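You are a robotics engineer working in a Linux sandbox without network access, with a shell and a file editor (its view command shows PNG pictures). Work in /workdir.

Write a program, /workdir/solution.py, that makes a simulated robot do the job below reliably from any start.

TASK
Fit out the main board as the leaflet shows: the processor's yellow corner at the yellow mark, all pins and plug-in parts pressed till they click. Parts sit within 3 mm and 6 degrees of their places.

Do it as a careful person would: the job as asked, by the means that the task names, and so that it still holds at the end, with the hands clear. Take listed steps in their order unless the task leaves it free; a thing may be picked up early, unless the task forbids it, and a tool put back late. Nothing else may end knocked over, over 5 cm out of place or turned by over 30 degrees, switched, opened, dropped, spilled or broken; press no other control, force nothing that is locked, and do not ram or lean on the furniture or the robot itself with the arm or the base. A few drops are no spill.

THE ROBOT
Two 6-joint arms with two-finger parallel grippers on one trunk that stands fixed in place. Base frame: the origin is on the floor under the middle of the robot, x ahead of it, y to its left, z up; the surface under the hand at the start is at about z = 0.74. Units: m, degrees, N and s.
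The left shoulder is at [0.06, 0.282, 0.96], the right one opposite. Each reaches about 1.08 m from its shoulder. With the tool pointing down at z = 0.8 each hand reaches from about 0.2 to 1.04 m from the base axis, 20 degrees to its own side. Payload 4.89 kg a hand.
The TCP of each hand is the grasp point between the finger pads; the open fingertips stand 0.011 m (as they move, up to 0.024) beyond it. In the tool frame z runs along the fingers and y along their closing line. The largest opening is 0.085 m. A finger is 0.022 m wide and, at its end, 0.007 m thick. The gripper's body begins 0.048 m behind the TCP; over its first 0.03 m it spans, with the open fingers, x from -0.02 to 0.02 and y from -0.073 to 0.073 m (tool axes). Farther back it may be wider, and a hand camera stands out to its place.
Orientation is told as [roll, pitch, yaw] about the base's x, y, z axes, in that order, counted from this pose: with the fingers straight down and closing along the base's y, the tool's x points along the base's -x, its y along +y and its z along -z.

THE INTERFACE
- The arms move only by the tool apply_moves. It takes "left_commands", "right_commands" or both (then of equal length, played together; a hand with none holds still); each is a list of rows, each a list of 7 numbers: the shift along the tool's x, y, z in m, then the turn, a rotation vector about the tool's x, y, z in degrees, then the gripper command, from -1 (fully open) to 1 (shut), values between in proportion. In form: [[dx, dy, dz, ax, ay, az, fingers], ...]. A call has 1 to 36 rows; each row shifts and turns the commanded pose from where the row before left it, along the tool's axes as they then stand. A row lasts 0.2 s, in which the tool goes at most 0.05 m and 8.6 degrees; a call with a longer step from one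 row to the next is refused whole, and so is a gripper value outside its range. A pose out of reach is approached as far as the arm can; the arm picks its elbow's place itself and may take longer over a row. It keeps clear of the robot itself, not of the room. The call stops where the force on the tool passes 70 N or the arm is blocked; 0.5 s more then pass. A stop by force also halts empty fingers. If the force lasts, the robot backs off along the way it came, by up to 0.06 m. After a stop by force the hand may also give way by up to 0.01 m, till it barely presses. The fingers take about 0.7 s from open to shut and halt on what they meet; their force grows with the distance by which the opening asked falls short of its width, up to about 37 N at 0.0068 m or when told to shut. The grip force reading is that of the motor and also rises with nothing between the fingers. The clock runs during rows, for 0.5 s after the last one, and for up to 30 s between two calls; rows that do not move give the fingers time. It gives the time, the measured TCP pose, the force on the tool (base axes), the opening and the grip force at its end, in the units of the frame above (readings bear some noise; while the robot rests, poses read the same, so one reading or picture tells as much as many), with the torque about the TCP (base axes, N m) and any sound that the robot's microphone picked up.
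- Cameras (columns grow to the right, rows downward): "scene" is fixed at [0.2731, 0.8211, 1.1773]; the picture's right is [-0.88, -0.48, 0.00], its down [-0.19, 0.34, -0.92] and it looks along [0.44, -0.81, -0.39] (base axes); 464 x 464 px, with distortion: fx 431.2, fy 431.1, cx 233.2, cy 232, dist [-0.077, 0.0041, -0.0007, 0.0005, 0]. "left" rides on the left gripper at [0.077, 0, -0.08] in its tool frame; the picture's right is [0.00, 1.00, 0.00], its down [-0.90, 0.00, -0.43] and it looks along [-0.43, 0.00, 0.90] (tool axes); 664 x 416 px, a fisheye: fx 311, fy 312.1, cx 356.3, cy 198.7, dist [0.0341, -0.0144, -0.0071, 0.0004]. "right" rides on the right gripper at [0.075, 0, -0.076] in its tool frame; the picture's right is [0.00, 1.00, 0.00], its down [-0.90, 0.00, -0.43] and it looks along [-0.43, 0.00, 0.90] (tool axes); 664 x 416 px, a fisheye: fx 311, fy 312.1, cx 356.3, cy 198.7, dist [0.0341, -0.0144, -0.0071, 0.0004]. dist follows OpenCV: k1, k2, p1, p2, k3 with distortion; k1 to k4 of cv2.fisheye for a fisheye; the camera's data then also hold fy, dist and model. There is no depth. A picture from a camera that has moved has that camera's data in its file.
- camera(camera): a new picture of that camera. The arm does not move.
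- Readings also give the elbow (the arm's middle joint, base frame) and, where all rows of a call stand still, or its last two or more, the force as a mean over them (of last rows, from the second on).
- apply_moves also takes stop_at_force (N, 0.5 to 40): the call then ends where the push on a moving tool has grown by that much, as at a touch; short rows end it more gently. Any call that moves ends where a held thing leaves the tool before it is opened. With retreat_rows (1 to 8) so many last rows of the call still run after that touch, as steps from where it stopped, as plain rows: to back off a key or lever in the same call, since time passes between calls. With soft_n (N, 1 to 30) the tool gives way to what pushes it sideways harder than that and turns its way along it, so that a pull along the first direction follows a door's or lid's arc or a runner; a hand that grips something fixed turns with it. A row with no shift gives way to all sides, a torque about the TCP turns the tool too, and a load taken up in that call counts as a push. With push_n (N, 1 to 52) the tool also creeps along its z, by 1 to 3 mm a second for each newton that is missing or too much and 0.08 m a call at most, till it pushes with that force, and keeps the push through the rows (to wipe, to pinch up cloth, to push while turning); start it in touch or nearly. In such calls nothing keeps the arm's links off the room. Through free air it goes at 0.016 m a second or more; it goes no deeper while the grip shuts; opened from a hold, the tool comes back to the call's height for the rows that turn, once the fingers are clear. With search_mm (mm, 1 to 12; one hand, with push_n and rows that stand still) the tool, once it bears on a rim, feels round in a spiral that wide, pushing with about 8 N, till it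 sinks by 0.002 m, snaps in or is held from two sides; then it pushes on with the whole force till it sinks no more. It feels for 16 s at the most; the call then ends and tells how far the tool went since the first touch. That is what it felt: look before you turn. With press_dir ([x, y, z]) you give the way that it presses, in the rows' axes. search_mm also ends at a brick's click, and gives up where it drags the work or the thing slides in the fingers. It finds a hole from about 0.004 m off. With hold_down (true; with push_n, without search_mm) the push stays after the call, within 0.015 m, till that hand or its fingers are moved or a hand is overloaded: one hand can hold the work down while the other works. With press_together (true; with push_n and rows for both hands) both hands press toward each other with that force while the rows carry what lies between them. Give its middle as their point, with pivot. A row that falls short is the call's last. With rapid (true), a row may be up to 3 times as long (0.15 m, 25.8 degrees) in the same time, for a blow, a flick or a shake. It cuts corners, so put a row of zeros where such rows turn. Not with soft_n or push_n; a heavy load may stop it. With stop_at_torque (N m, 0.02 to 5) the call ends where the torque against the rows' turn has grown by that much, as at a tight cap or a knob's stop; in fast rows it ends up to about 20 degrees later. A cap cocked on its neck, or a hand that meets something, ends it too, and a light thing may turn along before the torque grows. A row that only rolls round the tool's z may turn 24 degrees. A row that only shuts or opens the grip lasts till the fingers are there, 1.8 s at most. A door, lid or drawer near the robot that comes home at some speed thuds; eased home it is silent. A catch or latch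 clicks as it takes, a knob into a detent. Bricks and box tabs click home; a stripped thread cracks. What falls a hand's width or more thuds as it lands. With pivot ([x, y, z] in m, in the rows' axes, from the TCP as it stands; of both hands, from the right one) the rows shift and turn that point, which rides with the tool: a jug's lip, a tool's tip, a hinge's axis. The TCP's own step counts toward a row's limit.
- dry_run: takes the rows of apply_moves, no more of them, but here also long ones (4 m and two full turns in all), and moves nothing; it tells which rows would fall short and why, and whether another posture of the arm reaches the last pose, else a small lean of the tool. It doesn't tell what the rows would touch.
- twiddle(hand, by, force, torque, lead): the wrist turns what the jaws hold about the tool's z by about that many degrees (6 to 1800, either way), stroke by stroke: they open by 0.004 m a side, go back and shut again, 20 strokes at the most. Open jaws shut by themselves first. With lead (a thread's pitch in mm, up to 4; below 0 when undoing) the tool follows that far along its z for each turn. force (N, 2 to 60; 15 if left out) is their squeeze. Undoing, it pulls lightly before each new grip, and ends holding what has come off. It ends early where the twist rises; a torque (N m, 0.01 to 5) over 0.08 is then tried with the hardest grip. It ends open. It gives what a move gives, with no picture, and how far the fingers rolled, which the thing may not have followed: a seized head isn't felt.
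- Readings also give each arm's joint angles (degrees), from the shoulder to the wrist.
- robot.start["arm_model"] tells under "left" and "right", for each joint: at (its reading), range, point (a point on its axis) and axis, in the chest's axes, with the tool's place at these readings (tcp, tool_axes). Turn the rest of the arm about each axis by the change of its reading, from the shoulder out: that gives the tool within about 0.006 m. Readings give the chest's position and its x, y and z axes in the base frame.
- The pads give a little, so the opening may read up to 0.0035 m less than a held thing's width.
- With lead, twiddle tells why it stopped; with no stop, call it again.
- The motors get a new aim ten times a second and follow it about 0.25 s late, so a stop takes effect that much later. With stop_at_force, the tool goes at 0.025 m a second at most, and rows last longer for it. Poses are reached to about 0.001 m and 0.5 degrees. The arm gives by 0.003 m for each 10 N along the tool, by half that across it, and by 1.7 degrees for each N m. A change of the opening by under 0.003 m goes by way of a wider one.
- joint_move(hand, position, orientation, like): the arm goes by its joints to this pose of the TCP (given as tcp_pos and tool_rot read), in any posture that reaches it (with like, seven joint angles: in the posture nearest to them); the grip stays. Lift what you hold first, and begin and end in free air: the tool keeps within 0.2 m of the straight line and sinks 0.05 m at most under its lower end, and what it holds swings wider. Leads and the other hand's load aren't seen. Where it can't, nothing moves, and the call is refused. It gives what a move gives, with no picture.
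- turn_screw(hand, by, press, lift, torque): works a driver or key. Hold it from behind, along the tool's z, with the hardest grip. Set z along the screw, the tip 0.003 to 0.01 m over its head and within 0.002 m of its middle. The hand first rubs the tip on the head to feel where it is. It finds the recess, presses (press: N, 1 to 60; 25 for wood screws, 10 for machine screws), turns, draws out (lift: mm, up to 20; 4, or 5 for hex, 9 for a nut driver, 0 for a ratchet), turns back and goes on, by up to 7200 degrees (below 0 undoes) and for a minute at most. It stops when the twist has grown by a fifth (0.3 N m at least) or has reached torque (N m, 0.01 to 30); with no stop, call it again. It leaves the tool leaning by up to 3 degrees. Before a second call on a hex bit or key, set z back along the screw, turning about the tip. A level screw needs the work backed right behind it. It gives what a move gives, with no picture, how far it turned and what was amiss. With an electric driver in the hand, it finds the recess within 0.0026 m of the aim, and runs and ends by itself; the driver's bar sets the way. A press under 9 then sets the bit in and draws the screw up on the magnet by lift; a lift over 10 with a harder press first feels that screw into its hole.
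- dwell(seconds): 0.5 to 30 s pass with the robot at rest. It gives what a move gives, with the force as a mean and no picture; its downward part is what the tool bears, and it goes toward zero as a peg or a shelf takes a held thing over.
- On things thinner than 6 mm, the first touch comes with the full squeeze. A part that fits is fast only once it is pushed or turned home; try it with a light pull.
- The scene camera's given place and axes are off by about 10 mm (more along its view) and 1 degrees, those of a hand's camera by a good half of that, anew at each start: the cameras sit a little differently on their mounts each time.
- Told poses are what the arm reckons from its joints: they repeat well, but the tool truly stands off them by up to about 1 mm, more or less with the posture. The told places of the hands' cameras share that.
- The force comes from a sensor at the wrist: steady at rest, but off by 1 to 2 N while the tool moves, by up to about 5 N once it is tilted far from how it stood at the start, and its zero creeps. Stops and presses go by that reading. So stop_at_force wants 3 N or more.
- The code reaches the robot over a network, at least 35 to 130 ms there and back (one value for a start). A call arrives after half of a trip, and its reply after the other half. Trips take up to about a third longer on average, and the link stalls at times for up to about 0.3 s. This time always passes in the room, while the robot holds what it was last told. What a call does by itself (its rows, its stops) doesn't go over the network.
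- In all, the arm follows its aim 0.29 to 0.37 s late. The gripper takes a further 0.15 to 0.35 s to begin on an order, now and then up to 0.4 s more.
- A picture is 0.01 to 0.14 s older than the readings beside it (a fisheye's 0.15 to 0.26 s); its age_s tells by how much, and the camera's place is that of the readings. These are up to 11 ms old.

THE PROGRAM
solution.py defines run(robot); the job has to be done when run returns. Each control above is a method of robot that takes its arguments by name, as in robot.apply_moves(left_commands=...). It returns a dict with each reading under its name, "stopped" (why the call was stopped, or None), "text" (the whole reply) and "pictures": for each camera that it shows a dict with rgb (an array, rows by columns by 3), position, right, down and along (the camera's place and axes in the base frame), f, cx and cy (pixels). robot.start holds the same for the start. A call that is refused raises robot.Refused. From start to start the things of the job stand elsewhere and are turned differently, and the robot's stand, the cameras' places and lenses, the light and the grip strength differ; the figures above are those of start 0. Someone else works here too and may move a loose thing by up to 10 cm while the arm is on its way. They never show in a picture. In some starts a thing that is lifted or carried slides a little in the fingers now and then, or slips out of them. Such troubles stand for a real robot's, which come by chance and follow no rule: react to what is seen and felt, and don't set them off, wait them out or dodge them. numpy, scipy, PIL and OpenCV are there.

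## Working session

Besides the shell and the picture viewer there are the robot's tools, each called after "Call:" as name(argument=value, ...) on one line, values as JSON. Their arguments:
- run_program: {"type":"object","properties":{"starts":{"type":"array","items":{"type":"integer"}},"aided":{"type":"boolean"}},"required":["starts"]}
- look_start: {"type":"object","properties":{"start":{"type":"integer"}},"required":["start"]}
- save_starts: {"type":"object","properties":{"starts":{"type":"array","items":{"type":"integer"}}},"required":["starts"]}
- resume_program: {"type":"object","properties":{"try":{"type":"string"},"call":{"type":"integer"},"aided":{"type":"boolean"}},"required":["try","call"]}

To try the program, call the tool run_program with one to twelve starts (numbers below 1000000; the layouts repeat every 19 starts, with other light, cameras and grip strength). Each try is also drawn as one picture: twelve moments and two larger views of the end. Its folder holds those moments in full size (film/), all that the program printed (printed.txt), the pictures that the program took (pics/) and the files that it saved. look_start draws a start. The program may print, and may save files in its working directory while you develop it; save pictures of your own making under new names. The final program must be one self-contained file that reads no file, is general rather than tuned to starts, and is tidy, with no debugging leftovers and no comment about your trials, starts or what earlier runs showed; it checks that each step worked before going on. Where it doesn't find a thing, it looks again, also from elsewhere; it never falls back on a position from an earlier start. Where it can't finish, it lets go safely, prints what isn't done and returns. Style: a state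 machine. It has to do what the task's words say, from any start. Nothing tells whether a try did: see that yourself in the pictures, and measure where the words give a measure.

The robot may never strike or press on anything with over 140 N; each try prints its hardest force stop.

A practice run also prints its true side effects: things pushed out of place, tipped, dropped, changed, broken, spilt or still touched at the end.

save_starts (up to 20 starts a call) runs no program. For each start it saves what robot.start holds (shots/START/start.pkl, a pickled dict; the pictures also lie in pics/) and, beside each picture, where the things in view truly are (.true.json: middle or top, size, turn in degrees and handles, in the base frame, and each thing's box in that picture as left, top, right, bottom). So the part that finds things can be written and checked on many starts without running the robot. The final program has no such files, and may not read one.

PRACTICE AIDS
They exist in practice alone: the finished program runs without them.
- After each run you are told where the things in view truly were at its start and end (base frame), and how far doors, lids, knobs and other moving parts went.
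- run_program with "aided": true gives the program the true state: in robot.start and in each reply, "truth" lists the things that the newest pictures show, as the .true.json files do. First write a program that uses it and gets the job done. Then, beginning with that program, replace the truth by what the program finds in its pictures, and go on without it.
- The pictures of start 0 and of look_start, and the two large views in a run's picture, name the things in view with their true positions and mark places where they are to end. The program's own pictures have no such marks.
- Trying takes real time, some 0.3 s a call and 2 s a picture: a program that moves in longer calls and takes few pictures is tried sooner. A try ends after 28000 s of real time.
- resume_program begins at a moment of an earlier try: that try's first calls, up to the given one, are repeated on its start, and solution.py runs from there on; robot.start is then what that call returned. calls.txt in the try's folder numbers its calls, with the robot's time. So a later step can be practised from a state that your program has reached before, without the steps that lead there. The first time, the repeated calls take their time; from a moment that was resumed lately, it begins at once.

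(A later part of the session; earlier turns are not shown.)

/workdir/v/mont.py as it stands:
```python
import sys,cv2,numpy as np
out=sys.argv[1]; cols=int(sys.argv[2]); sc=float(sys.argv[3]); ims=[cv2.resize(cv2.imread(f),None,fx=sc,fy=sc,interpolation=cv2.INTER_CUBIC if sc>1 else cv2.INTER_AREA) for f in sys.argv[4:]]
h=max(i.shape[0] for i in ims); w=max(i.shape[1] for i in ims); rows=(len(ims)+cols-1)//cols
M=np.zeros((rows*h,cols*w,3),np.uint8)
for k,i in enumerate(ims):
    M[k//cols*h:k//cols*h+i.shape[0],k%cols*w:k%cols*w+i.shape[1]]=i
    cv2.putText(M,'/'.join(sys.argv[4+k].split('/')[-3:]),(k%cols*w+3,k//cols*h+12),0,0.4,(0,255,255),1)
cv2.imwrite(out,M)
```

Call:
run_program(starts=[0,1,2,3,4,5,6,7,8,9], aided=true)

```text
start 0: the program ran to its end; ended at 38 s after 32 calls; force stops 0; side effects: none; picture: runs/007_start0/film.png
truly, at the start (base frame, m): main board middle [0.656, 0.044, 0.759], turned -173.0 degrees; processor middle [0.781, -0.128, 0.759], turned -3.0 degrees; finned cooler middle [0.81, -0.219, 0.762], turned 4.0 degrees; push pin middle [0.724, -0.131, 0.751], turned -105.0 degrees; push pin middle [0.715, -0.104, 0.751], turned -102.0 degrees; push pin middle [0.729, -0.237, 0.751], turned -39.0 degrees; push pin middle [0.676, -0.289, 0.746], turned -177.0 degrees; memory card middle [0.617, -0.171, 0.761], turned -93.0 degrees; memory card middle [0.652, -0.173, 0.761], turned -93.0 degrees; sound card middle [0.943, 0.311, 0.741], turned 175.0 degrees; network card middle [0.758, 0.363, 0.745], turned -150.0 degrees; square heat sink middle [0.878, 0.048, 0.75], turned 154.0 degrees; narrow heat sink middle [0.562, 0.355, 0.751], turned -62.0 degrees; disk module middle [0.678, 0.318, 0.766],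 turned -90.0 degrees; security module middle [0.678, 0.268, 0.76], turned -90.0 degrees; boot stick middle [0.678, 0.218, 0.766], turned -90.0 degrees
truly, at the end (base frame, m): main board middle [0.656, 0.044, 0.759], turned -173.0 degrees; processor middle [0.781, -0.128, 0.759], turned -3.0 degrees; finned cooler middle [0.81, -0.219, 0.762], turned 4.0 degrees; push pin middle [0.724, -0.131, 0.751], turned -105.0 degrees; push pin middle [0.715, -0.104, 0.751], turned -102.0 degrees; push pin middle [0.676, -0.289, 0.746], turned -177.0 degrees; memory card middle [0.617, -0.171, 0.761], turned -93.0 degrees; memory card middle [0.652, -0.173, 0.761], turned -93.0 degrees; sound card middle [0.943, 0.311, 0.741], turned 175.0 degrees; network card middle [0.758, 0.363, 0.745], turned -150.0 degrees; square heat sink middle [0.878, 0.048, 0.75], turned 154.0 degrees; narrow heat sink middle [0.562, 0.355, 0.751], turned -62.0 degrees; disk module middle [0.678, 0.318, 0.766], turned -90.0 degrees; security module middle [0.678, 0.268, 0.76], turned -90.0 degrees; boot stick middle [0.678, 0.218, 0.766], turned -90.0 degrees; start button block middle [0.503, 0.244, 0.752], turned 2.0 degrees
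real 78.61431789398193

start 1: the program ran to its end; ended at 41 s after 32 calls; force stops 0; side effects: none; picture: runs/007_start1/film.png
truly, at the start (base frame, m): main board middle [0.579, 0.036, 0.759], turned -92.0 degrees; processor middle [0.703, -0.132, 0.759], turned 0.0 degrees; finned cooler middle [0.683, -0.272, 0.761], turned 0.0 degrees; push pin middle [0.618, -0.126, 0.766], turned 90.0 degrees; push pin middle [0.504, -0.155, 0.747], turned -71.0 degrees; push pin middle [0.654, -0.161, 0.751], turned -138.0 degrees; push pin middle [0.604, -0.224, 0.751], turned -53.0 degrees; memory card middle [0.54, -0.182, 0.761], turned -90.0 degrees; memory card middle [0.575, -0.183, 0.761], turned -90.0 degrees; sound card middle [0.771, 0.335, 0.742], turned -56.0 degrees; network card middle [0.713, 0.204, 0.75], turned 148.0 degrees; square heat sink middle [0.759, 0.012, 0.75], turned -30.0 degrees; narrow heat sink middle [0.625, 0.349, 0.755], turned 152.0 degrees; disk module middle [0.586, 0.316, 0.766], turned -90.0 degrees; security module middle [0.587, 0.266, 0.76], turned -90.0 degrees; boot stick middle [0.587, 0.216, 0.766], turned -90.0 degrees
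truly, at the end (base frame, m): main board middle [0.579, 0.036, 0.759], turned -92.0 degrees; processor middle [0.703, -0.132, 0.759], turned 0.0 degrees; finned cooler middle [0.683, -0.272, 0.761], turned 0.0 degrees; push pin middle [0.618, -0.126, 0.766], turned 90.0 degrees; push pin middle [0.504, -0.155, 0.747], turned -71.0 degrees; push pin middle [0.654, -0.161, 0.751], turned -138.0 degrees; push pin middle [0.604, -0.224, 0.751], turned -53.0 degrees; memory card middle [0.54, -0.182, 0.761], turned -90.0 degrees; memory card middle [0.575, -0.183, 0.761], turned -90.0 degrees; sound card middle [0.771, 0.335, 0.742], turned -56.0 degrees; network card middle [0.713, 0.204, 0.75], turned 148.0 degrees; square heat sink middle [0.759, 0.012, 0.75], turned -30.0 degrees; narrow heat sink middle [0.625, 0.349, 0.755], turned 152.0 degrees; disk module middle [0.586, 0.316, 0.766], turned -90.0 degrees; security module middle [0.587, 0.266, 0.76], turned -90.0 degrees; boot stick middle [0.587, 0.216, 0.766], turned -90.0 degrees
real 71.54029059410095

start 2: the program ran to its end; ended at 39 s after 32 calls; force stops 0; side effects: none; picture: runs/007_start2/film.png
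truly, at the start (base frame, m): main board middle [0.696, 0.147, 0.759], turned -91.0 degrees; processor middle [0.752, -0.041, 0.759], turned 12.0 degrees; finned cooler middle [0.809, -0.148, 0.762], turned 18.0 degrees; push pin middle [0.646, -0.038, 0.749], turned 176.0 degrees; push pin middle [0.694, -0.068, 0.751], turned 101.0 degrees; push pin middle [0.714, -0.137, 0.751], turned -88.0 degrees; push pin middle [0.708, -0.095, 0.751], turned -25.0 degrees; memory card middle [0.605, -0.126, 0.761], turned -78.0 degrees; memory card middle [0.639, -0.119, 0.761], turned -78.0 degrees; sound card middle [0.812, 0.379, 0.745], turned -137.0 degrees; network card middle [0.45, 0.359, 0.742], turned 74.0 degrees; square heat sink middle [0.705, 0.37, 0.755], turned -159.0 degrees; narrow heat sink middle [0.516, 0.26, 0.751], turned 103.0 degrees; disk module middle [0.628, 0.418, 0.766], turned -90.0 degrees; security module middle [0.628, 0.368, 0.76], turned -90.0 degrees; boot stick middle [0.628, 0.318, 0.766], turned -90.0 degrees
truly, at the end (base frame, m): main board middle [0.696, 0.147, 0.759], turned -91.0 degrees; processor middle [0.752, -0.041, 0.759], turned 12.0 degrees; finned cooler middle [0.809, -0.148, 0.762], turned 18.0 degrees; push pin middle [0.646, -0.038, 0.749], turned 176.0 degrees; push pin middle [0.694, -0.068, 0.751], turned 101.0 degrees; push pin middle [0.714, -0.137, 0.751], turned -88.0 degrees; push pin middle [0.708, -0.095, 0.751], turned -25.0 degrees; memory card middle [0.605, -0.126, 0.761], turned -78.0 degrees; memory card middle [0.639, -0.119, 0.761], turned -78.0 degrees; sound card middle [0.812, 0.379, 0.745], turned -137.0 degrees; network card middle [0.45, 0.359, 0.742], turned 74.0 degrees; square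 heat sink middle [0.705, 0.37, 0.755], turned -159.0 degrees; narrow heat sink middle [0.516, 0.26, 0.751], turned 103.0 degrees; disk module middle [0.628, 0.418, 0.766], turned -90.0 degrees; security module middle [0.628, 0.368, 0.76], turned -90.0 degrees; boot stick middle [0.628, 0.318, 0.766], turned -90.0 degrees
real 78.93067860603333

start 3: the program ran to its end; ended at 39 s after 32 calls; force stops 0; side effects: none; picture: runs/007_start3/film.png
truly, at the start (base frame, m): main board middle [0.618, 0.146, 0.759], turned -90.0 degrees; processor middle [0.677, -0.041, 0.759], turned -2.0 degrees; finned cooler middle [0.768, -0.144, 0.76], turned -108.0 degrees; push pin middle [0.598, -0.062, 0.751], turned 53.0 degrees; push pin middle [0.486, -0.045, 0.751], turned 132.0 degrees; push pin middle [0.579, -0.092, 0.751], turned -83.0 degrees; push pin middle [0.585, -0.203, 0.746], turned 111.0 degrees; memory card middle [0.513, -0.088, 0.761], turned -92.0 degrees; memory card middle [0.548, -0.089, 0.761], turned -92.0 degrees; sound card middle [0.702, 0.442, 0.749], turned 53.0 degrees; network card middle [0.802, 0.298, 0.742], turned -82.0 degrees; square heat sink middle [0.362, 0.467, 0.75], turned -27.0 degrees; narrow heat sink middle [0.691, 0.348, 0.756], turned -97.0 degrees; disk module middle [0.527, 0.441, 0.766], turned -87.0 degrees; security module middle [0.529, 0.391, 0.76], turned -87.0 degrees; boot stick middle [0.531, 0.341, 0.766], turned -87.0 degrees
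truly, at the end (base frame, m): main board middle [0.618, 0.146, 0.759], turned -90.0 degrees; processor middle [0.677, -0.041, 0.759], turned -2.0 degrees; finned cooler middle [0.768, -0.144, 0.76], turned -108.0 degrees; push pin middle [0.598, -0.062, 0.751], turned 53.0 degrees; push pin middle [0.486, -0.045, 0.751], turned 132.0 degrees; push pin middle [0.579, -0.092, 0.751], turned -83.0 degrees; push pin middle [0.585, -0.203, 0.746], turned 111.0 degrees; memory card middle [0.513, -0.088, 0.761], turned -92.0 degrees; memory card middle [0.548, -0.089, 0.761], turned -92.0 degrees; sound card middle [0.702, 0.442, 0.749], turned 53.0 degrees; network card middle [0.802, 0.298, 0.742], turned -82.0 degrees; square heat sink middle [0.362, 0.467, 0.75], turned -27.0 degrees; narrow heat sink middle [0.691, 0.348, 0.756], turned -97.0 degrees; disk module middle [0.527, 0.441, 0.766], turned -87.0 degrees; security module middle [0.529, 0.391, 0.76], turned -87.0 degrees; boot stick middle [0.531, 0.341, 0.766], turned -87.0 degrees
real 68.89535212516785

start 4: the program ran to its end; ended at 39 s after 32 calls; force stops 0; side effects: none; picture: runs/007_start4/film.png
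truly, at the start (base frame, m): main board middle [0.576, 0.093, 0.759], turned -90.0 degrees; processor middle [0.647, -0.086, 0.759], turned 0.0 degrees; finned cooler middle [0.71, -0.199, 0.761], turned 107.0 degrees; push pin middle [0.421, -0.021, 0.746], turned -88.0 degrees; push pin middle [0.583, -0.155, 0.751], turned -180.0 degrees; push pin middle [0.627, -0.132, 0.751], turned -4.0 degrees; push pin middle [0.608, -0.256, 0.746], turned 67.0 degrees; memory card middle [0.485, -0.138, 0.761], turned -90.0 degrees; memory card middle [0.52, -0.138, 0.761], turned -90.0 degrees; sound card middle [0.385, 0.075, 0.741], turned 84.0 degrees; network card middle [0.463, 0.352, 0.75], turned 40.0 degrees; square heat sink middle [0.733, 0.374, 0.75], turned 112.0 degrees; narrow heat sink middle [0.73, 0.2, 0.751], turned 23.0 degrees; disk module middle [0.528, 0.368, 0.766], turned -90.0 degrees; security module middle [0.528, 0.318, 0.76], turned -90.0 degrees; boot stick middle [0.528, 0.268, 0.766], turned -90.0 degrees
truly, at the end (base frame, m): main board middle [0.576, 0.093, 0.759], turned -90.0 degrees; processor middle [0.647, -0.086, 0.759], turned 0.0 degrees; finned cooler middle [0.71, -0.199, 0.761], turned 107.0 degrees; push pin middle [0.421, -0.021, 0.746], turned -88.0 degrees; push pin middle [0.583, -0.155, 0.751], turned -180.0 degrees; push pin middle [0.627, -0.132, 0.751], turned -4.0 degrees; push pin middle [0.608, -0.256, 0.746], turned 67.0 degrees; memory card middle [0.485, -0.138, 0.761], turned -90.0 degrees; memory card middle [0.52, -0.138, 0.761], turned -90.0 degrees; sound card middle [0.385, 0.075, 0.741], turned 84.0 degrees; network card middle [0.463, 0.352, 0.75], turned 40.0 degrees; square heat sink middle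 [0.733, 0.374, 0.75], turned 112.0 degrees; narrow heat sink middle [0.73, 0.2, 0.751], turned 23.0 degrees; disk module middle [0.528, 0.368, 0.766], turned -90.0 degrees; security module middle [0.528, 0.318, 0.76], turned -90.0 degrees; boot stick middle [0.528, 0.268, 0.766], turned -90.0 degrees
real 77.75168347358704

start 5: the program ran to its end; ended at 41 s after 32 calls; force stops 0; side effects: none; picture: runs/007_start5/film.png
truly, at the start (base frame, m): main board middle [0.67, 0.09, 0.759], turned -90.0 degrees; processor middle [0.753, -0.081, 0.759], turned 0.0 degrees; finned cooler middle [0.753, -0.163, 0.762], turned -90.0 degrees; push pin middle [0.431, 0.02, 0.746], turned -60.0 degrees; push pin middle [0.683, -0.135, 0.751], turned 115.0 degrees; push pin middle [0.533, -0.163, 0.746], turned 40.0 degrees; push pin middle [0.504, -0.17, 0.746], turned -1.0 degrees; memory card middle [0.591, -0.134, 0.761], turned -90.0 degrees; memory card middle [0.626, -0.134, 0.761], turned -90.0 degrees; sound card middle [0.779, 0.394, 0.746], turned 15.0 degrees; network card middle [0.496, 0.287, 0.742], turned -42.0 degrees; square heat sink middle [0.833, 0.021, 0.75], turned -163.0 degrees; narrow heat sink middle [0.829, 0.154, 0.751], turned -61.0 degrees; disk module middle [0.666, 0.377, 0.766], turned -88.0 degrees; security module middle [0.668, 0.327, 0.76], turned -88.0 degrees; boot stick middle [0.67, 0.277, 0.766], turned -88.0 degrees
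truly, at the end (base frame, m): main board middle [0.67, 0.09, 0.759], turned -90.0 degrees; processor middle [0.753, -0.081, 0.759], turned 0.0 degrees; finned cooler middle [0.753, -0.163, 0.762], turned -90.0 degrees; push pin middle [0.431, 0.02, 0.746], turned -60.0 degrees; push pin middle [0.683, -0.135, 0.751], turned 115.0 degrees; push pin middle [0.533, -0.163, 0.746], turned 40.0 degrees; push pin middle [0.504, -0.17, 0.746], turned -1.0 degrees; memory card middle [0.591, -0.134, 0.761], turned -90.0 degrees; memory card middle [0.626, -0.134, 0.761], turned -90.0 degrees; sound card middle [0.779, 0.394, 0.746], turned 15.0 degrees; network card middle [0.496, 0.287, 0.742], turned -42.0 degrees; square heat sink middle [0.833, 0.021, 0.75], turned -163.0 degrees; narrow heat sink middle [0.829, 0.154, 0.751], turned -61.0 degrees; disk module middle [0.666, 0.377, 0.766], turned -88.0 degrees; security module middle [0.668, 0.327, 0.76], turned -88.0 degrees; boot stick middle [0.67, 0.277, 0.766], turned -88.0 degrees
real 80.30865454673767

start 6: the program ran to its end; ended at 38 s after 32 calls; force stops 0; side effects: none; picture: runs/007_start6/film.png
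truly, at the start (base frame, m): main board middle [0.62, 0.04, 0.759], turned -90.0 degrees; processor middle [0.664, -0.132, 0.759], turned -1.0 degrees; finned cooler middle [0.687, -0.262, 0.762], turned 92.0 degrees; push pin middle [0.465, -0.112, 0.746], turned 156.0 degrees; push pin middle [0.565, -0.127, 0.751], turned -11.0 degrees; push pin middle [0.582, -0.22, 0.751], turned -83.0 degrees; push pin middle [0.617, -0.253, 0.751], turned 151.0 degrees; memory card middle [0.501, -0.18, 0.761], turned -91.0 degrees; memory card middle [0.536, -0.181, 0.761], turned -91.0 degrees; sound card middle [0.793, 0.234, 0.744], turned -147.0 degrees; network card middle [0.439, 0.012, 0.742], turned -118.0 degrees; square heat sink middle [0.81, 0.315, 0.75], turned 71.0 degrees; narrow heat sink middle [0.378, 0.213, 0.751], turned 83.0 degrees; disk module middle [0.578, 0.318, 0.766], turned -90.0 degrees; security module middle [0.578, 0.268, 0.76], turned -90.0 degrees; boot stick middle [0.578, 0.218, 0.766], turned -90.0 degrees
truly, at the end (base frame, m): main board middle [0.62, 0.04, 0.759], turned -90.0 degrees; processor middle [0.664, -0.132, 0.759], turned -1.0 degrees; finned cooler middle [0.687, -0.262, 0.762], turned 92.0 degrees; push pin middle [0.465, -0.112, 0.746], turned 156.0 degrees; push pin middle [0.565, -0.127, 0.751], turned -11.0 degrees; push pin middle [0.582, -0.22, 0.751], turned -83.0 degrees; push pin middle [0.617, -0.253, 0.751], turned 151.0 degrees; memory card middle [0.501, -0.18, 0.761], turned -91.0 degrees; memory card middle [0.536, -0.181, 0.761], turned -91.0 degrees; sound card middle [0.793, 0.234, 0.744], turned -147.0 degrees; network card middle [0.439, 0.012, 0.742], turned -118.0 degrees; square heat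 sink middle [0.81, 0.315, 0.75], turned 71.0 degrees; narrow heat sink middle [0.378, 0.213, 0.751], turned 83.0 degrees; disk module middle [0.578, 0.318, 0.766], turned -90.0 degrees; security module middle [0.578, 0.268, 0.76], turned -90.0 degrees; boot stick middle [0.578, 0.218, 0.766], turned -90.0 degrees
real 80.01784539222717

start 7: the program ran to its end; ended at 39 s after 32 calls; force stops 0; side effects: none; picture: runs/007_start7/film.png
truly, at the start (base frame, m): main board middle [0.567, 0.091, 0.759], turned -89.0 degrees; processor middle [0.616, -0.085, 0.759], turned 12.0 degrees; finned cooler middle [0.669, -0.188, 0.762], turned -155.0 degrees; push pin middle [0.536, -0.045, 0.746], turned -88.0 degrees; push pin middle [0.57, -0.109, 0.751], turned -69.0 degrees; push pin middle [0.565, -0.147, 0.751], turned -6.0 degrees; push pin middle [0.447, -0.223, 0.749], turned -62.0 degrees; memory card middle [0.468, -0.169, 0.761], turned -78.0 degrees; memory card middle [0.502, -0.162, 0.761], turned -78.0 degrees; sound card middle [0.643, 0.378, 0.75], turned 102.0 degrees; network card middle [0.721, 0.146, 0.742], turned 121.0 degrees; square heat sink middle [0.371, 0.01, 0.75], turned 4.0 degrees; narrow heat sink middle [0.741, 0.274, 0.751], turned 11.0 degrees; disk module middle [0.509, 0.372, 0.766], turned -83.0 degrees; security module middle [0.516, 0.323, 0.76], turned -83.0 degrees; boot stick middle [0.522, 0.273, 0.766], turned -83.0 degrees
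truly, at the end (base frame, m): main board middle [0.567, 0.091, 0.759], turned -89.0 degrees; processor middle [0.616, -0.085, 0.759], turned 12.0 degrees; finned cooler middle [0.669, -0.188, 0.762], turned -155.0 degrees; push pin middle [0.536, -0.045, 0.746], turned -88.0 degrees; push pin middle [0.57, -0.109, 0.751], turned -69.0 degrees; push pin middle [0.565, -0.147, 0.751], turned -6.0 degrees; push pin middle [0.447, -0.223, 0.749], turned -62.0 degrees; memory card middle [0.468, -0.169, 0.761], turned -78.0 degrees; memory card middle [0.502, -0.162, 0.761], turned -78.0 degrees; sound card middle [0.643, 0.378, 0.75], turned 102.0 degrees; network card middle [0.721, 0.146, 0.742], turned 121.0 degrees; square heat sink middle [0.371, 0.01, 0.75], turned 4.0 degrees; narrow heat sink middle [0.741, 0.274, 0.751], turned 11.0 degrees; disk module middle [0.509, 0.372, 0.766], turned -83.0 degrees; security module middle [0.516, 0.323, 0.76], turned -83.0 degrees; boot stick middle [0.522, 0.273, 0.766], turned -83.0 degrees
real 75.49239087104797

start 8: the program ran to its end; ended at 37 s after 32 calls; force stops 0; side effects: none; picture: runs/007_start8/film.png
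truly, at the start (base frame, m): main board middle [0.684, 0.036, 0.759], turned -86.0 degrees; processor middle [0.747, -0.136, 0.759], turned 0.0 degrees; finned cooler middle [0.807, -0.246, 0.762], turned -135.0 degrees; push pin middle [0.654, -0.121, 0.751], turned -76.0 degrees; push pin middle [0.556, -0.153, 0.749], turned -86.0 degrees; push pin middle [0.694, -0.178, 0.751], turned -29.0 degrees; push pin middle [0.497, -0.166, 0.746], turned -50.0 degrees; memory card middle [0.585, -0.188, 0.761], turned -90.0 degrees; memory card middle [0.62, -0.188, 0.761], turned -90.0 degrees; sound card middle [0.849, -0.012, 0.741], turned -79.0 degrees; network card middle [0.474, 0.23, 0.742], turned 147.0 degrees; square heat sink middle [0.875, 0.339, 0.75], turned -26.0 degrees; narrow heat sink middle [0.481, 0.373, 0.751], turned -11.0 degrees; disk module middle [0.628, 0.318, 0.766], turned -90.0 degrees; security module middle [0.628, 0.268, 0.76], turned -90.0 degrees; boot stick middle [0.628, 0.218, 0.766], turned -90.0 degrees
truly, at the end (base frame, m): main board middle [0.684, 0.036, 0.759], turned -86.0 degrees; processor middle [0.747, -0.136, 0.759], turned 0.0 degrees; finned cooler middle [0.807, -0.246, 0.762], turned -135.0 degrees; push pin middle [0.654, -0.121, 0.751], turned -76.0 degrees; push pin middle [0.556, -0.153, 0.749], turned -86.0 degrees; push pin middle [0.694, -0.178, 0.751], turned -29.0 degrees; push pin middle [0.497, -0.166, 0.746], turned -50.0 degrees; memory card middle [0.585, -0.188, 0.761], turned -90.0 degrees; memory card middle [0.62, -0.188, 0.761], turned -90.0 degrees; sound card middle [0.849, -0.012, 0.741], turned -79.0 degrees; network card middle [0.474, 0.23, 0.742], turned 147.0 degrees; square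 heat sink middle [0.875, 0.339, 0.75], turned -26.0 degrees; narrow heat sink middle [0.481, 0.373, 0.751], turned -11.0 degrees; disk module middle [0.628, 0.318, 0.766], turned -90.0 degrees; security module middle [0.628, 0.268, 0.76], turned -90.0 degrees; boot stick middle [0.628, 0.218, 0.766], turned -90.0 degrees
real 78.78858661651611

start 9: the program ran to its end; ended at 38 s after 32 calls; force stops 0; side effects: none; picture: runs/007_start9/film.png
truly, at the start (base frame, m): main board middle [0.62, 0.04, 0.759], turned -90.0 degrees; processor middle [0.746, -0.14, 0.759], turned 1.0 degrees; finned cooler middle [0.523, -0.157, 0.76], turned 0.0 degrees; push pin middle [0.661, -0.091, 0.746], turned 83.0 degrees; push pin middle [0.65, -0.204, 0.751], turned 157.0 degrees; push pin middle [0.696, -0.174, 0.751], turned -56.0 degrees; push pin middle [0.704, -0.269, 0.751], turned -161.0 degrees; memory card middle [0.585, -0.196, 0.761], turned -89.0 degrees; memory card middle [0.62, -0.195, 0.761], turned -89.0 degrees; sound card middle [0.787, 0.252, 0.741], turned -95.0 degrees; network card middle [0.623, 0.305, 0.749], turned -96.0 degrees; square heat sink middle [0.763, 0.003, 0.75], turned 140.0 degrees; narrow heat sink middle [0.419, 0.042, 0.751], turned 38.0 degrees; disk module middle [0.573, 0.339, 0.766], turned -96.0 degrees; security module middle [0.568, 0.289, 0.76], turned -96.0 degrees; boot stick middle [0.563, 0.239, 0.766], turned -96.0 degrees
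truly, at the end (base frame, m): main board middle [0.62, 0.04, 0.759], turned -90.0 degrees; processor middle [0.746, -0.14, 0.759], turned 1.0 degrees; finned cooler middle [0.523, -0.157, 0.76], turned 0.0 degrees; push pin middle [0.661, -0.091, 0.746], turned 83.0 degrees; push pin middle [0.696, -0.174, 0.751], turned -56.0 degrees; memory card middle [0.585, -0.196, 0.761], turned -89.0 degrees; memory card middle [0.62, -0.195, 0.761], turned -89.0 degrees; sound card middle [0.787, 0.252, 0.741], turned -95.0 degrees; network card middle [0.623, 0.305, 0.749], turned -96.0 degrees; square heat sink middle [0.763, 0.003, 0.75], turned 140.0 degrees; narrow heat sink middle [0.419, 0.042, 0.751], turned 38.0 degrees; disk module middle [0.573, 0.339, 0.766], turned -96.0 degrees; security module middle [0.568, 0.289, 0.76], turned -96.0 degrees; boot stick middle [0.563, 0.239, 0.766], turned -96.0 degrees; start button block middle [0.334, 0.198, 0.752], turned 17.0 degrees; beeper middle [0.765, 0.346, 0.751], turned -133.0 degrees
real 67.41386890411377
```

Call:
run_program(starts=[10,11,12,13,14,15,16,17,18], aided=true)

```text
start 10: the program ran to its end; ended at 37 s after 32 calls; force stops 0; side effects: none; picture: runs/008_start10/film.png
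truly, at the start (base frame, m): main board middle [0.722, 0.049, 0.759], turned -86.0 degrees; processor middle [0.797, -0.136, 0.759], turned 0.0 degrees; finned cooler middle [0.808, -0.239, 0.762], turned 114.0 degrees; push pin middle [0.592, -0.167, 0.747], turned 94.0 degrees; push pin middle [0.582, -0.102, 0.746], turned 7.0 degrees; push pin middle [0.712, -0.207, 0.766], turned 90.0 degrees; push pin middle [0.583, -0.303, 0.746], turned 155.0 degrees; memory card middle [0.635, -0.188, 0.761], turned -90.0 degrees; memory card middle [0.67, -0.188, 0.761], turned -90.0 degrees; sound card middle [0.853, 0.277, 0.745], turned 122.0 degrees; network card middle [0.475, 0.211, 0.742], turned 110.0 degrees; square heat sink middle [0.739, 0.358, 0.753], turned 91.0 degrees; narrow heat sink middle [0.523, 0.313, 0.751], turned 123.0 degrees; disk module middle [0.665, 0.326, 0.766], turned -92.0 degrees; security module middle [0.664, 0.276, 0.76], turned -92.0 degrees; boot stick middle [0.662, 0.226, 0.766], turned -92.0 degrees
truly, at the end (base frame, m): main board middle [0.722, 0.049, 0.759], turned -86.0 degrees; processor middle [0.797, -0.136, 0.759], turned 0.0 degrees; finned cooler middle [0.808, -0.239, 0.762], turned 114.0 degrees; push pin middle [0.592, -0.167, 0.747], turned 94.0 degrees; push pin middle [0.582, -0.102, 0.746], turned 7.0 degrees; push pin middle [0.712, -0.207, 0.766], turned 90.0 degrees; push pin middle [0.583, -0.303, 0.746], turned 155.0 degrees; memory card middle [0.635, -0.188, 0.761], turned -90.0 degrees; memory card middle [0.67, -0.188, 0.761], turned -90.0 degrees; sound card middle [0.853, 0.277, 0.745], turned 122.0 degrees; network card middle [0.475, 0.211, 0.742], turned 110.0 degrees; square heat sink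 middle [0.739, 0.358, 0.753], turned 91.0 degrees; narrow heat sink middle [0.523, 0.313, 0.751], turned 123.0 degrees; disk module middle [0.665, 0.326, 0.766], turned -92.0 degrees; security module middle [0.664, 0.276, 0.76], turned -92.0 degrees; boot stick middle [0.662, 0.226, 0.766], turned -92.0 degrees
real 84.17948365211487

start 11: the program ran to its end; ended at 38 s after 32 calls; force stops 0; side effects: none; picture: runs/008_start11/film.png
truly, at the start (base frame, m): main board middle [0.638, 0.04, 0.759], turned -94.0 degrees; processor middle [0.736, -0.172, 0.759], turned 0.0 degrees; finned cooler middle [0.445, -0.105, 0.757], turned -157.0 degrees; push pin middle [0.689, -0.16, 0.751], turned 121.0 degrees; push pin middle [0.651, -0.167, 0.766], turned 45.0 degrees; push pin middle [0.412, -0.21, 0.746], turned -164.0 degrees; push pin middle [0.349, -0.207, 0.746], turned -45.0 degrees; memory card middle [0.574, -0.225, 0.761], turned -90.0 degrees; memory card middle [0.609, -0.224, 0.761], turned -90.0 degrees; sound card middle [0.781, 0.324, 0.744], turned -51.0 degrees; network card middle [0.692, 0.259, 0.751], turned -69.0 degrees; square heat sink middle [0.801, 0.161, 0.75], turned -86.0 degrees; narrow heat sink middle [0.412, 0.269, 0.751], turned 156.0 degrees; disk module middle [0.566, 0.336, 0.766], turned -87.0 degrees; security module middle [0.569, 0.286, 0.76], turned -87.0 degrees; boot stick middle [0.571, 0.236, 0.766], turned -87.0 degrees
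truly, at the end (base frame, m): main board middle [0.638, 0.04, 0.759], turned -94.0 degrees; processor middle [0.736, -0.172, 0.759], turned 0.0 degrees; finned cooler middle [0.445, -0.105, 0.757], turned -157.0 degrees; push pin middle [0.689, -0.16, 0.751], turned 121.0 degrees; push pin middle [0.651, -0.167, 0.766], turned 45.0 degrees; push pin middle [0.412, -0.21, 0.746], turned -164.0 degrees; push pin middle [0.349, -0.207, 0.746], turned -45.0 degrees; memory card middle [0.574, -0.225, 0.761], turned -90.0 degrees; memory card middle [0.609, -0.224, 0.761], turned -90.0 degrees; sound card middle [0.781, 0.324, 0.744], turned -51.0 degrees; network card middle [0.692, 0.259, 0.751], turned -69.0 degrees; square heat sink middle [0.801, 0.161, 0.75], turned -86.0 degrees; narrow heat sink middle [0.412, 0.269, 0.751], turned 156.0 degrees; disk module middle [0.566, 0.336, 0.766], turned -87.0 degrees; security module middle [0.569, 0.286, 0.76], turned -87.0 degrees; boot stick middle [0.571, 0.236, 0.766], turned -87.0 degrees
real 72.1052086353302

start 12: the program ran to its end; ended at 40 s after 32 calls; force stops 0; side effects: none; picture: runs/008_start12/film.png
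truly, at the start (base frame, m): main board middle [0.686, 0.066, 0.759], turned 1.0 degrees; processor middle [0.913, -0.128, 0.759], turned -15.0 degrees; finned cooler middle [0.892, -0.208, 0.762], turned -105.0 degrees; push pin middle [0.818, -0.081, 0.751], turned -118.0 degrees; push pin middle [0.862, -0.114, 0.751], turned -55.0 degrees; push pin middle [0.803, -0.277, 0.747], turned -88.0 degrees; push pin middle [0.853, -0.295, 0.746], turned -66.0 degrees; memory card middle [0.743, -0.137, 0.761], turned -105.0 degrees; memory card middle [0.777, -0.146, 0.761], turned -105.0 degrees; sound card middle [0.941, 0.177, 0.744], turned 88.0 degrees; network card middle [0.994, 0.242, 0.742], turned 110.0 degrees; square heat sink middle [0.878, 0.027, 0.75], turned 39.0 degrees; narrow heat sink middle [0.949, 0.088, 0.751], turned 63.0 degrees; disk module middle [0.778, 0.318, 0.766], turned -90.0 degrees; security module middle [0.778, 0.268, 0.76], turned -90.0 degrees; boot stick middle [0.778, 0.218, 0.766], turned -90.0 degrees
truly, at the end (base frame, m): main board middle [0.686, 0.066, 0.759], turned 1.0 degrees; processor middle [0.913, -0.128, 0.759], turned -15.0 degrees; finned cooler middle [0.892, -0.208, 0.762], turned -105.0 degrees; push pin middle [0.818, -0.081, 0.751], turned -118.0 degrees; push pin middle [0.862, -0.114, 0.751], turned -55.0 degrees; push pin middle [0.803, -0.277, 0.747], turned -88.0 degrees; push pin middle [0.853, -0.295, 0.746], turned -66.0 degrees; memory card middle [0.743, -0.137, 0.761], turned -105.0 degrees; memory card middle [0.777, -0.146, 0.761], turned -105.0 degrees; sound card middle [0.941, 0.177, 0.744], turned 88.0 degrees; network card middle [0.994, 0.242, 0.742], turned 110.0 degrees; square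 heat sink middle [0.878, 0.027, 0.75], turned 39.0 degrees; narrow heat sink middle [0.949, 0.088, 0.751], turned 63.0 degrees; security module middle [0.778, 0.268, 0.76], turned -90.0 degrees; boot stick middle [0.778, 0.218, 0.766], turned -90.0 degrees; start button block middle [0.565, 0.366, 0.752], turned -9.0 degrees
real 87.68110752105713

start 13: the program ran to its end; ended at 38 s after 32 calls; force stops 0; side effects: none; picture: runs/008_start13/film.png
truly, at the start (base frame, m): main board middle [0.535, 0.026, 0.759], turned -90.0 degrees; processor middle [0.647, -0.136, 0.759], turned 0.0 degrees; finned cooler middle [0.376, -0.197, 0.757], turned -30.0 degrees; push pin middle [0.629, -0.193, 0.751], turned 122.0 degrees; push pin middle [0.593, -0.223, 0.751], turned 82.0 degrees; push pin middle [0.621, -0.254, 0.751], turned -73.0 degrees; push pin middle [0.725, -0.296, 0.746], turned 112.0 degrees; memory card middle [0.485, -0.188, 0.761], turned -90.0 degrees; memory card middle [0.52, -0.188, 0.761], turned -90.0 degrees; sound card middle [0.711, 0.069, 0.741], turned -80.0 degrees; network card middle [0.675, 0.254, 0.746], turned 179.0 degrees; square heat sink middle [0.723, 0.394, 0.75], turned 17.0 degrees; narrow heat sink middle [0.429, 0.294, 0.754], turned 111.0 degrees; disk module middle [0.51, 0.303, 0.766], turned -91.0 degrees; security module middle [0.509, 0.253, 0.76], turned -91.0 degrees; boot stick middle [0.508, 0.203, 0.766], turned -91.0 degrees
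truly, at the end (base frame, m): main board middle [0.535, 0.026, 0.759], turned -90.0 degrees; processor middle [0.647, -0.136, 0.759], turned 0.0 degrees; finned cooler middle [0.376, -0.197, 0.757], turned -30.0 degrees; push pin middle [0.629, -0.193, 0.751], turned 122.0 degrees; push pin middle [0.725, -0.296, 0.746], turned 112.0 degrees; memory card middle [0.485, -0.188, 0.761], turned -90.0 degrees; memory card middle [0.52, -0.188, 0.761], turned -90.0 degrees; sound card middle [0.711, 0.069, 0.741], turned -80.0 degrees; network card middle [0.675, 0.254, 0.746], turned 179.0 degrees; square heat sink middle [0.723, 0.394, 0.75], turned 17.0 degrees; narrow heat sink middle [0.429, 0.294, 0.754], turned 111.0 degrees; disk module middle [0.51, 0.303, 0.766], turned -91.0 degrees; security module middle [0.509, 0.253, 0.76], turned -91.0 degrees; boot stick middle [0.508, 0.203, 0.766], turned -91.0 degrees; start button block middle [0.746, 0.206, 0.752], turned -180.0 degrees; beeper middle [0.387, 0.143, 0.751], turned -155.0 degrees
real 86.12156701087952

start 14: the program ran to its end; ended at 40 s after 32 calls; force stops 0; side effects: none; picture: runs/008_start14/film.png
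truly, at the start (base frame, m): main board middle [0.62, 0.04, 0.759], turned -90.0 degrees; processor middle [0.586, -0.146, 0.759], turned 14.0 degrees; finned cooler middle [0.66, -0.227, 0.762], turned 84.0 degrees; push pin middle [0.503, -0.162, 0.766], turned 104.0 degrees; push pin middle [0.53, -0.164, 0.751], turned 93.0 degrees; push pin middle [0.409, -0.223, 0.749], turned -85.0 degrees; push pin middle [0.421, -0.265, 0.749], turned -28.0 degrees; memory card middle [0.442, -0.236, 0.761], turned -76.0 degrees; memory card middle [0.476, -0.227, 0.761], turned -76.0 degrees; sound card middle [0.766, 0.338, 0.741], turned -72.0 degrees; network card middle [0.775, 0.16, 0.742], turned -178.0 degrees; square heat sink middle [0.667, 0.366, 0.75], turned -83.0 degrees; narrow heat sink middle [0.416, -0.018, 0.751], turned 79.0 degrees; disk module middle [0.578, 0.318, 0.766], turned -90.0 degrees; security module middle [0.578, 0.268, 0.76], turned -90.0 degrees; boot stick middle [0.578, 0.218, 0.766], turned -90.0 degrees
truly, at the end (base frame, m): main board middle [0.62, 0.04, 0.759], turned -90.0 degrees; processor middle [0.586, -0.146, 0.759], turned 14.0 degrees; finned cooler middle [0.66, -0.227, 0.762], turned 84.0 degrees; push pin middle [0.503, -0.162, 0.766], turned 104.0 degrees; push pin middle [0.53, -0.164, 0.751], turned 93.0 degrees; push pin middle [0.409, -0.223, 0.749], turned -85.0 degrees; push pin middle [0.421, -0.265, 0.749], turned -28.0 degrees; memory card middle [0.442, -0.236, 0.761], turned -76.0 degrees; memory card middle [0.476, -0.227, 0.761], turned -76.0 degrees; sound card middle [0.766, 0.338, 0.741], turned -72.0 degrees; network card middle [0.775, 0.16, 0.742], turned -178.0 degrees; square heat sink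 middle [0.667, 0.366, 0.75], turned -83.0 degrees; narrow heat sink middle [0.416, -0.018, 0.751], turned 79.0 degrees; disk module middle [0.578, 0.318, 0.766], turned -90.0 degrees; security module middle [0.578, 0.268, 0.76], turned -90.0 degrees; boot stick middle [0.578, 0.218, 0.766], turned -90.0 degrees
real 97.07643842697144

start 15: the program ran to its end; ended at 37 s after 32 calls; force stops 0; side effects: none; picture: runs/008_start15/film.png
truly, at the start (base frame, m): main board middle [0.529, 0.042, 0.759], turned -88.0 degrees; processor middle [0.663, -0.133, 0.759], turned -1.0 degrees; finned cooler middle [0.679, -0.23, 0.762], turned 85.0 degrees; push pin middle [0.554, -0.157, 0.751], turned 157.0 degrees; push pin middle [0.47, -0.172, 0.749], turned -125.0 degrees; push pin middle [0.411, -0.162, 0.746], turned 115.0 degrees; push pin middle [0.43, -0.33, 0.746], turned -124.0 degrees; memory card middle [0.501, -0.183, 0.761], turned -91.0 degrees; memory card middle [0.536, -0.184, 0.761], turned -91.0 degrees; sound card middle [0.778, 0.277, 0.741], turned -56.0 degrees; network card middle [0.659, 0.236, 0.751], turned -158.0 degrees; square heat sink middle [0.374, 0.275, 0.75], turned -70.0 degrees; narrow heat sink middle [0.344, 0.203, 0.751], turned 133.0 degrees; disk module middle [0.528, 0.318, 0.766], turned -90.0 degrees; security module middle [0.528, 0.268, 0.76], turned -90.0 degrees; boot stick middle [0.528, 0.218, 0.766], turned -90.0 degrees
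truly, at the end (base frame, m): main board middle [0.529, 0.042, 0.759], turned -88.0 degrees; processor middle [0.663, -0.133, 0.759], turned -1.0 degrees; finned cooler middle [0.679, -0.23, 0.762], turned 85.0 degrees; push pin middle [0.554, -0.157, 0.751], turned 157.0 degrees; push pin middle [0.47, -0.172, 0.749], turned -125.0 degrees; push pin middle [0.411, -0.162, 0.746], turned 115.0 degrees; push pin middle [0.43, -0.33, 0.746], turned -124.0 degrees; memory card middle [0.501, -0.183, 0.761], turned -91.0 degrees; memory card middle [0.536, -0.184, 0.761], turned -91.0 degrees; sound card middle [0.778, 0.277, 0.741], turned -56.0 degrees; network card middle [0.659, 0.236, 0.751], turned -158.0 degrees; square heat sink middle [0.374, 0.275, 0.75], turned -70.0 degrees; narrow heat sink middle [0.344, 0.203, 0.751], turned 133.0 degrees; disk module middle [0.528, 0.318, 0.766], turned -90.0 degrees; security module middle [0.528, 0.268, 0.76], turned -90.0 degrees; boot stick middle [0.528, 0.218, 0.766], turned -90.0 degrees
real 87.78280377388

start 16: the program ran to its end; ended at 38 s after 32 calls; force stops 0; side effects: none; picture: runs/008_start16/film.png
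truly, at the start (base frame, m): main board middle [0.584, 0.031, 0.759], turned -92.0 degrees; processor middle [0.697, -0.136, 0.759], turned 0.0 degrees; finned cooler middle [0.776, -0.248, 0.76], turned -54.0 degrees; push pin middle [0.623, -0.219, 0.751], turned -18.0 degrees; push pin middle [0.638, -0.153, 0.751], turned -65.0 degrees; push pin middle [0.671, -0.293, 0.746], turned 30.0 degrees; push pin middle [0.614, -0.289, 0.746], turned -159.0 degrees; memory card middle [0.535, -0.188, 0.761], turned -90.0 degrees; memory card middle [0.57, -0.188, 0.761], turned -90.0 degrees; sound card middle [0.773, 0.114, 0.741], turned -49.0 degrees; network card middle [0.78, 0.324, 0.744], turned -151.0 degrees; square heat sink middle [0.686, 0.342, 0.755], turned 94.0 degrees; narrow heat sink middle [0.491, 0.264, 0.754], turned 71.0 degrees; disk module middle [0.578, 0.318, 0.766], turned -90.0 degrees; security module middle [0.578, 0.268, 0.76], turned -90.0 degrees; boot stick middle [0.578, 0.218, 0.766], turned -90.0 degrees
truly, at the end (base frame, m): main board middle [0.584, 0.031, 0.759], turned -92.0 degrees; processor middle [0.697, -0.136, 0.759], turned 0.0 degrees; finned cooler middle [0.776, -0.248, 0.76], turned -54.0 degrees; push pin middle [0.623, -0.219, 0.751], turned -18.0 degrees; push pin middle [0.638, -0.153, 0.751], turned -65.0 degrees; push pin middle [0.614, -0.289, 0.746], turned -159.0 degrees; memory card middle [0.535, -0.188, 0.761], turned -90.0 degrees; memory card middle [0.57, -0.188, 0.761], turned -90.0 degrees; sound card middle [0.773, 0.114, 0.741], turned -49.0 degrees; network card middle [0.78, 0.324, 0.744], turned -151.0 degrees; square heat sink middle [0.686, 0.342, 0.755], turned 94.0 degrees; narrow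 heat sink middle [0.491, 0.264, 0.754], turned 71.0 degrees; disk module middle [0.578, 0.318, 0.766], turned -90.0 degrees; security module middle [0.578, 0.268, 0.76], turned -90.0 degrees; boot stick middle [0.578, 0.218, 0.766], turned -90.0 degrees; start button block middle [0.628, 0.369, 0.752], turned 64.0 degrees
real 91.10868120193481

start 17: the program ran to its end; ended at 39 s after 32 calls; force stops 0; side effects: none; picture: runs/008_start17/film.png
truly, at the start (base frame, m): main board middle [0.704, 0.129, 0.759], turned -92.0 degrees; processor middle [0.797, -0.071, 0.759], turned 1.0 degrees; finned cooler middle [0.798, -0.153, 0.762], turned -89.0 degrees; push pin middle [0.724, -0.129, 0.751], turned 92.0 degrees; push pin middle [0.601, -0.104, 0.747], turned -54.0 degrees; push pin middle [0.569, -0.157, 0.747], turned -177.0 degrees; push pin middle [0.59, -0.188, 0.746], turned 66.0 degrees; memory card middle [0.636, -0.125, 0.761], turned -89.0 degrees; memory card middle [0.671, -0.125, 0.761], turned -89.0 degrees; sound card middle [0.79, 0.38, 0.751], turned 126.0 degrees; network card middle [0.589, 0.317, 0.745], turned -41.0 degrees; square heat sink middle [0.892, 0.477, 0.75], turned -46.0 degrees; narrow heat sink middle [0.521, 0.059, 0.751], turned -123.0 degrees; disk module middle [0.678, 0.418, 0.766], turned -90.0 degrees; security module middle [0.678, 0.368, 0.76], turned -90.0 degrees; boot stick middle [0.678, 0.318, 0.766], turned -90.0 degrees
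truly, at the end (base frame, m): main board middle [0.704, 0.129, 0.759], turned -92.0 degrees; processor middle [0.797, -0.071, 0.759], turned 1.0 degrees; finned cooler middle [0.798, -0.153, 0.762], turned -89.0 degrees; push pin middle [0.724, -0.129, 0.751], turned 92.0 degrees; push pin middle [0.601, -0.104, 0.747], turned -54.0 degrees; push pin middle [0.569, -0.157, 0.747], turned -177.0 degrees; push pin middle [0.59, -0.188, 0.746], turned 66.0 degrees; memory card middle [0.636, -0.125, 0.761], turned -89.0 degrees; memory card middle [0.671, -0.125, 0.761], turned -89.0 degrees; sound card middle [0.79, 0.38, 0.751], turned 126.0 degrees; network card middle [0.589, 0.317, 0.745], turned -41.0 degrees; square heat sink middle [0.892, 0.477, 0.75], turned -46.0 degrees; narrow heat sink middle [0.521, 0.059, 0.751], turned -123.0 degrees; disk module middle [0.678, 0.418, 0.766], turned -90.0 degrees; security module middle [0.678, 0.368, 0.76], turned -90.0 degrees; boot stick middle [0.678, 0.318, 0.766], turned -90.0 degrees
real 92.15852904319763

start 18: the program ran to its end; ended at 40 s after 32 calls; force stops 0; side effects: none; picture: runs/008_start18/film.png
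truly, at the start (base frame, m): main board middle [0.659, 0.047, 0.759], turned -91.0 degrees; processor middle [0.675, -0.131, 0.759], turned 1.0 degrees; finned cooler middle [0.749, -0.223, 0.761], turned 7.0 degrees; push pin middle [0.583, -0.176, 0.751], turned 24.0 degrees; push pin middle [0.629, -0.248, 0.751], turned 94.0 degrees; push pin middle [0.513, -0.297, 0.746], turned -61.0 degrees; push pin middle [0.627, -0.3, 0.746], turned 120.0 degrees; memory card middle [0.514, -0.187, 0.761], turned -89.0 degrees; memory card middle [0.549, -0.186, 0.761], turned -89.0 degrees; sound card middle [0.716, 0.321, 0.749], turned 109.0 degrees; network card middle [0.672, 0.267, 0.778], turned 180.0 degrees; square heat sink middle [0.428, 0.139, 0.75], turned -61.0 degrees; narrow heat sink middle [0.82, 0.33, 0.751], turned -177.0 degrees; disk module middle [0.578, 0.318, 0.766], turned -90.0 degrees; security module middle [0.578, 0.268, 0.76], turned -90.0 degrees; boot stick middle [0.578, 0.218, 0.766], turned -90.0 degrees
truly, at the end (base frame, m): main board middle [0.659, 0.047, 0.759], turned -91.0 degrees; processor middle [0.675, -0.131, 0.759], turned 1.0 degrees; finned cooler middle [0.749, -0.223, 0.761], turned 7.0 degrees; push pin middle [0.583, -0.176, 0.751], turned 24.0 degrees; push pin middle [0.629, -0.248, 0.751], turned 94.0 degrees; push pin middle [0.627, -0.3, 0.746], turned 120.0 degrees; memory card middle [0.514, -0.187, 0.761], turned -89.0 degrees; memory card middle [0.549, -0.186, 0.761], turned -89.0 degrees; sound card middle [0.716, 0.321, 0.749], turned 109.0 degrees; network card middle [0.672, 0.267, 0.778], turned 180.0 degrees; square heat sink middle [0.428, 0.139, 0.75], turned -61.0 degrees; narrow heat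 sink middle [0.82, 0.33, 0.751], turned -177.0 degrees; disk module middle [0.578, 0.318, 0.766], turned -90.0 degrees; security module middle [0.578, 0.268, 0.76], turned -90.0 degrees; boot stick middle [0.578, 0.218, 0.766], turned -90.0 degrees; start button block middle [0.459, 0.023, 0.752], turned 2.0 degrees
real 96.86210560798645
```

```bash
cd /workdir; ls runs | tail -10; df -h /workdir | tail -1; python3 v/mont.py v/m.png 3 1 $(ls runs/007_start3/pics/*.png | tail -n +4 | head -12)
```

```text
007_start9
008_start10
008_start11
008_start12
008_start13
008_start14
008_start15
008_start16
008_start17
008_start18
/dev/vda        252G  2.3G   79G   3% /
```

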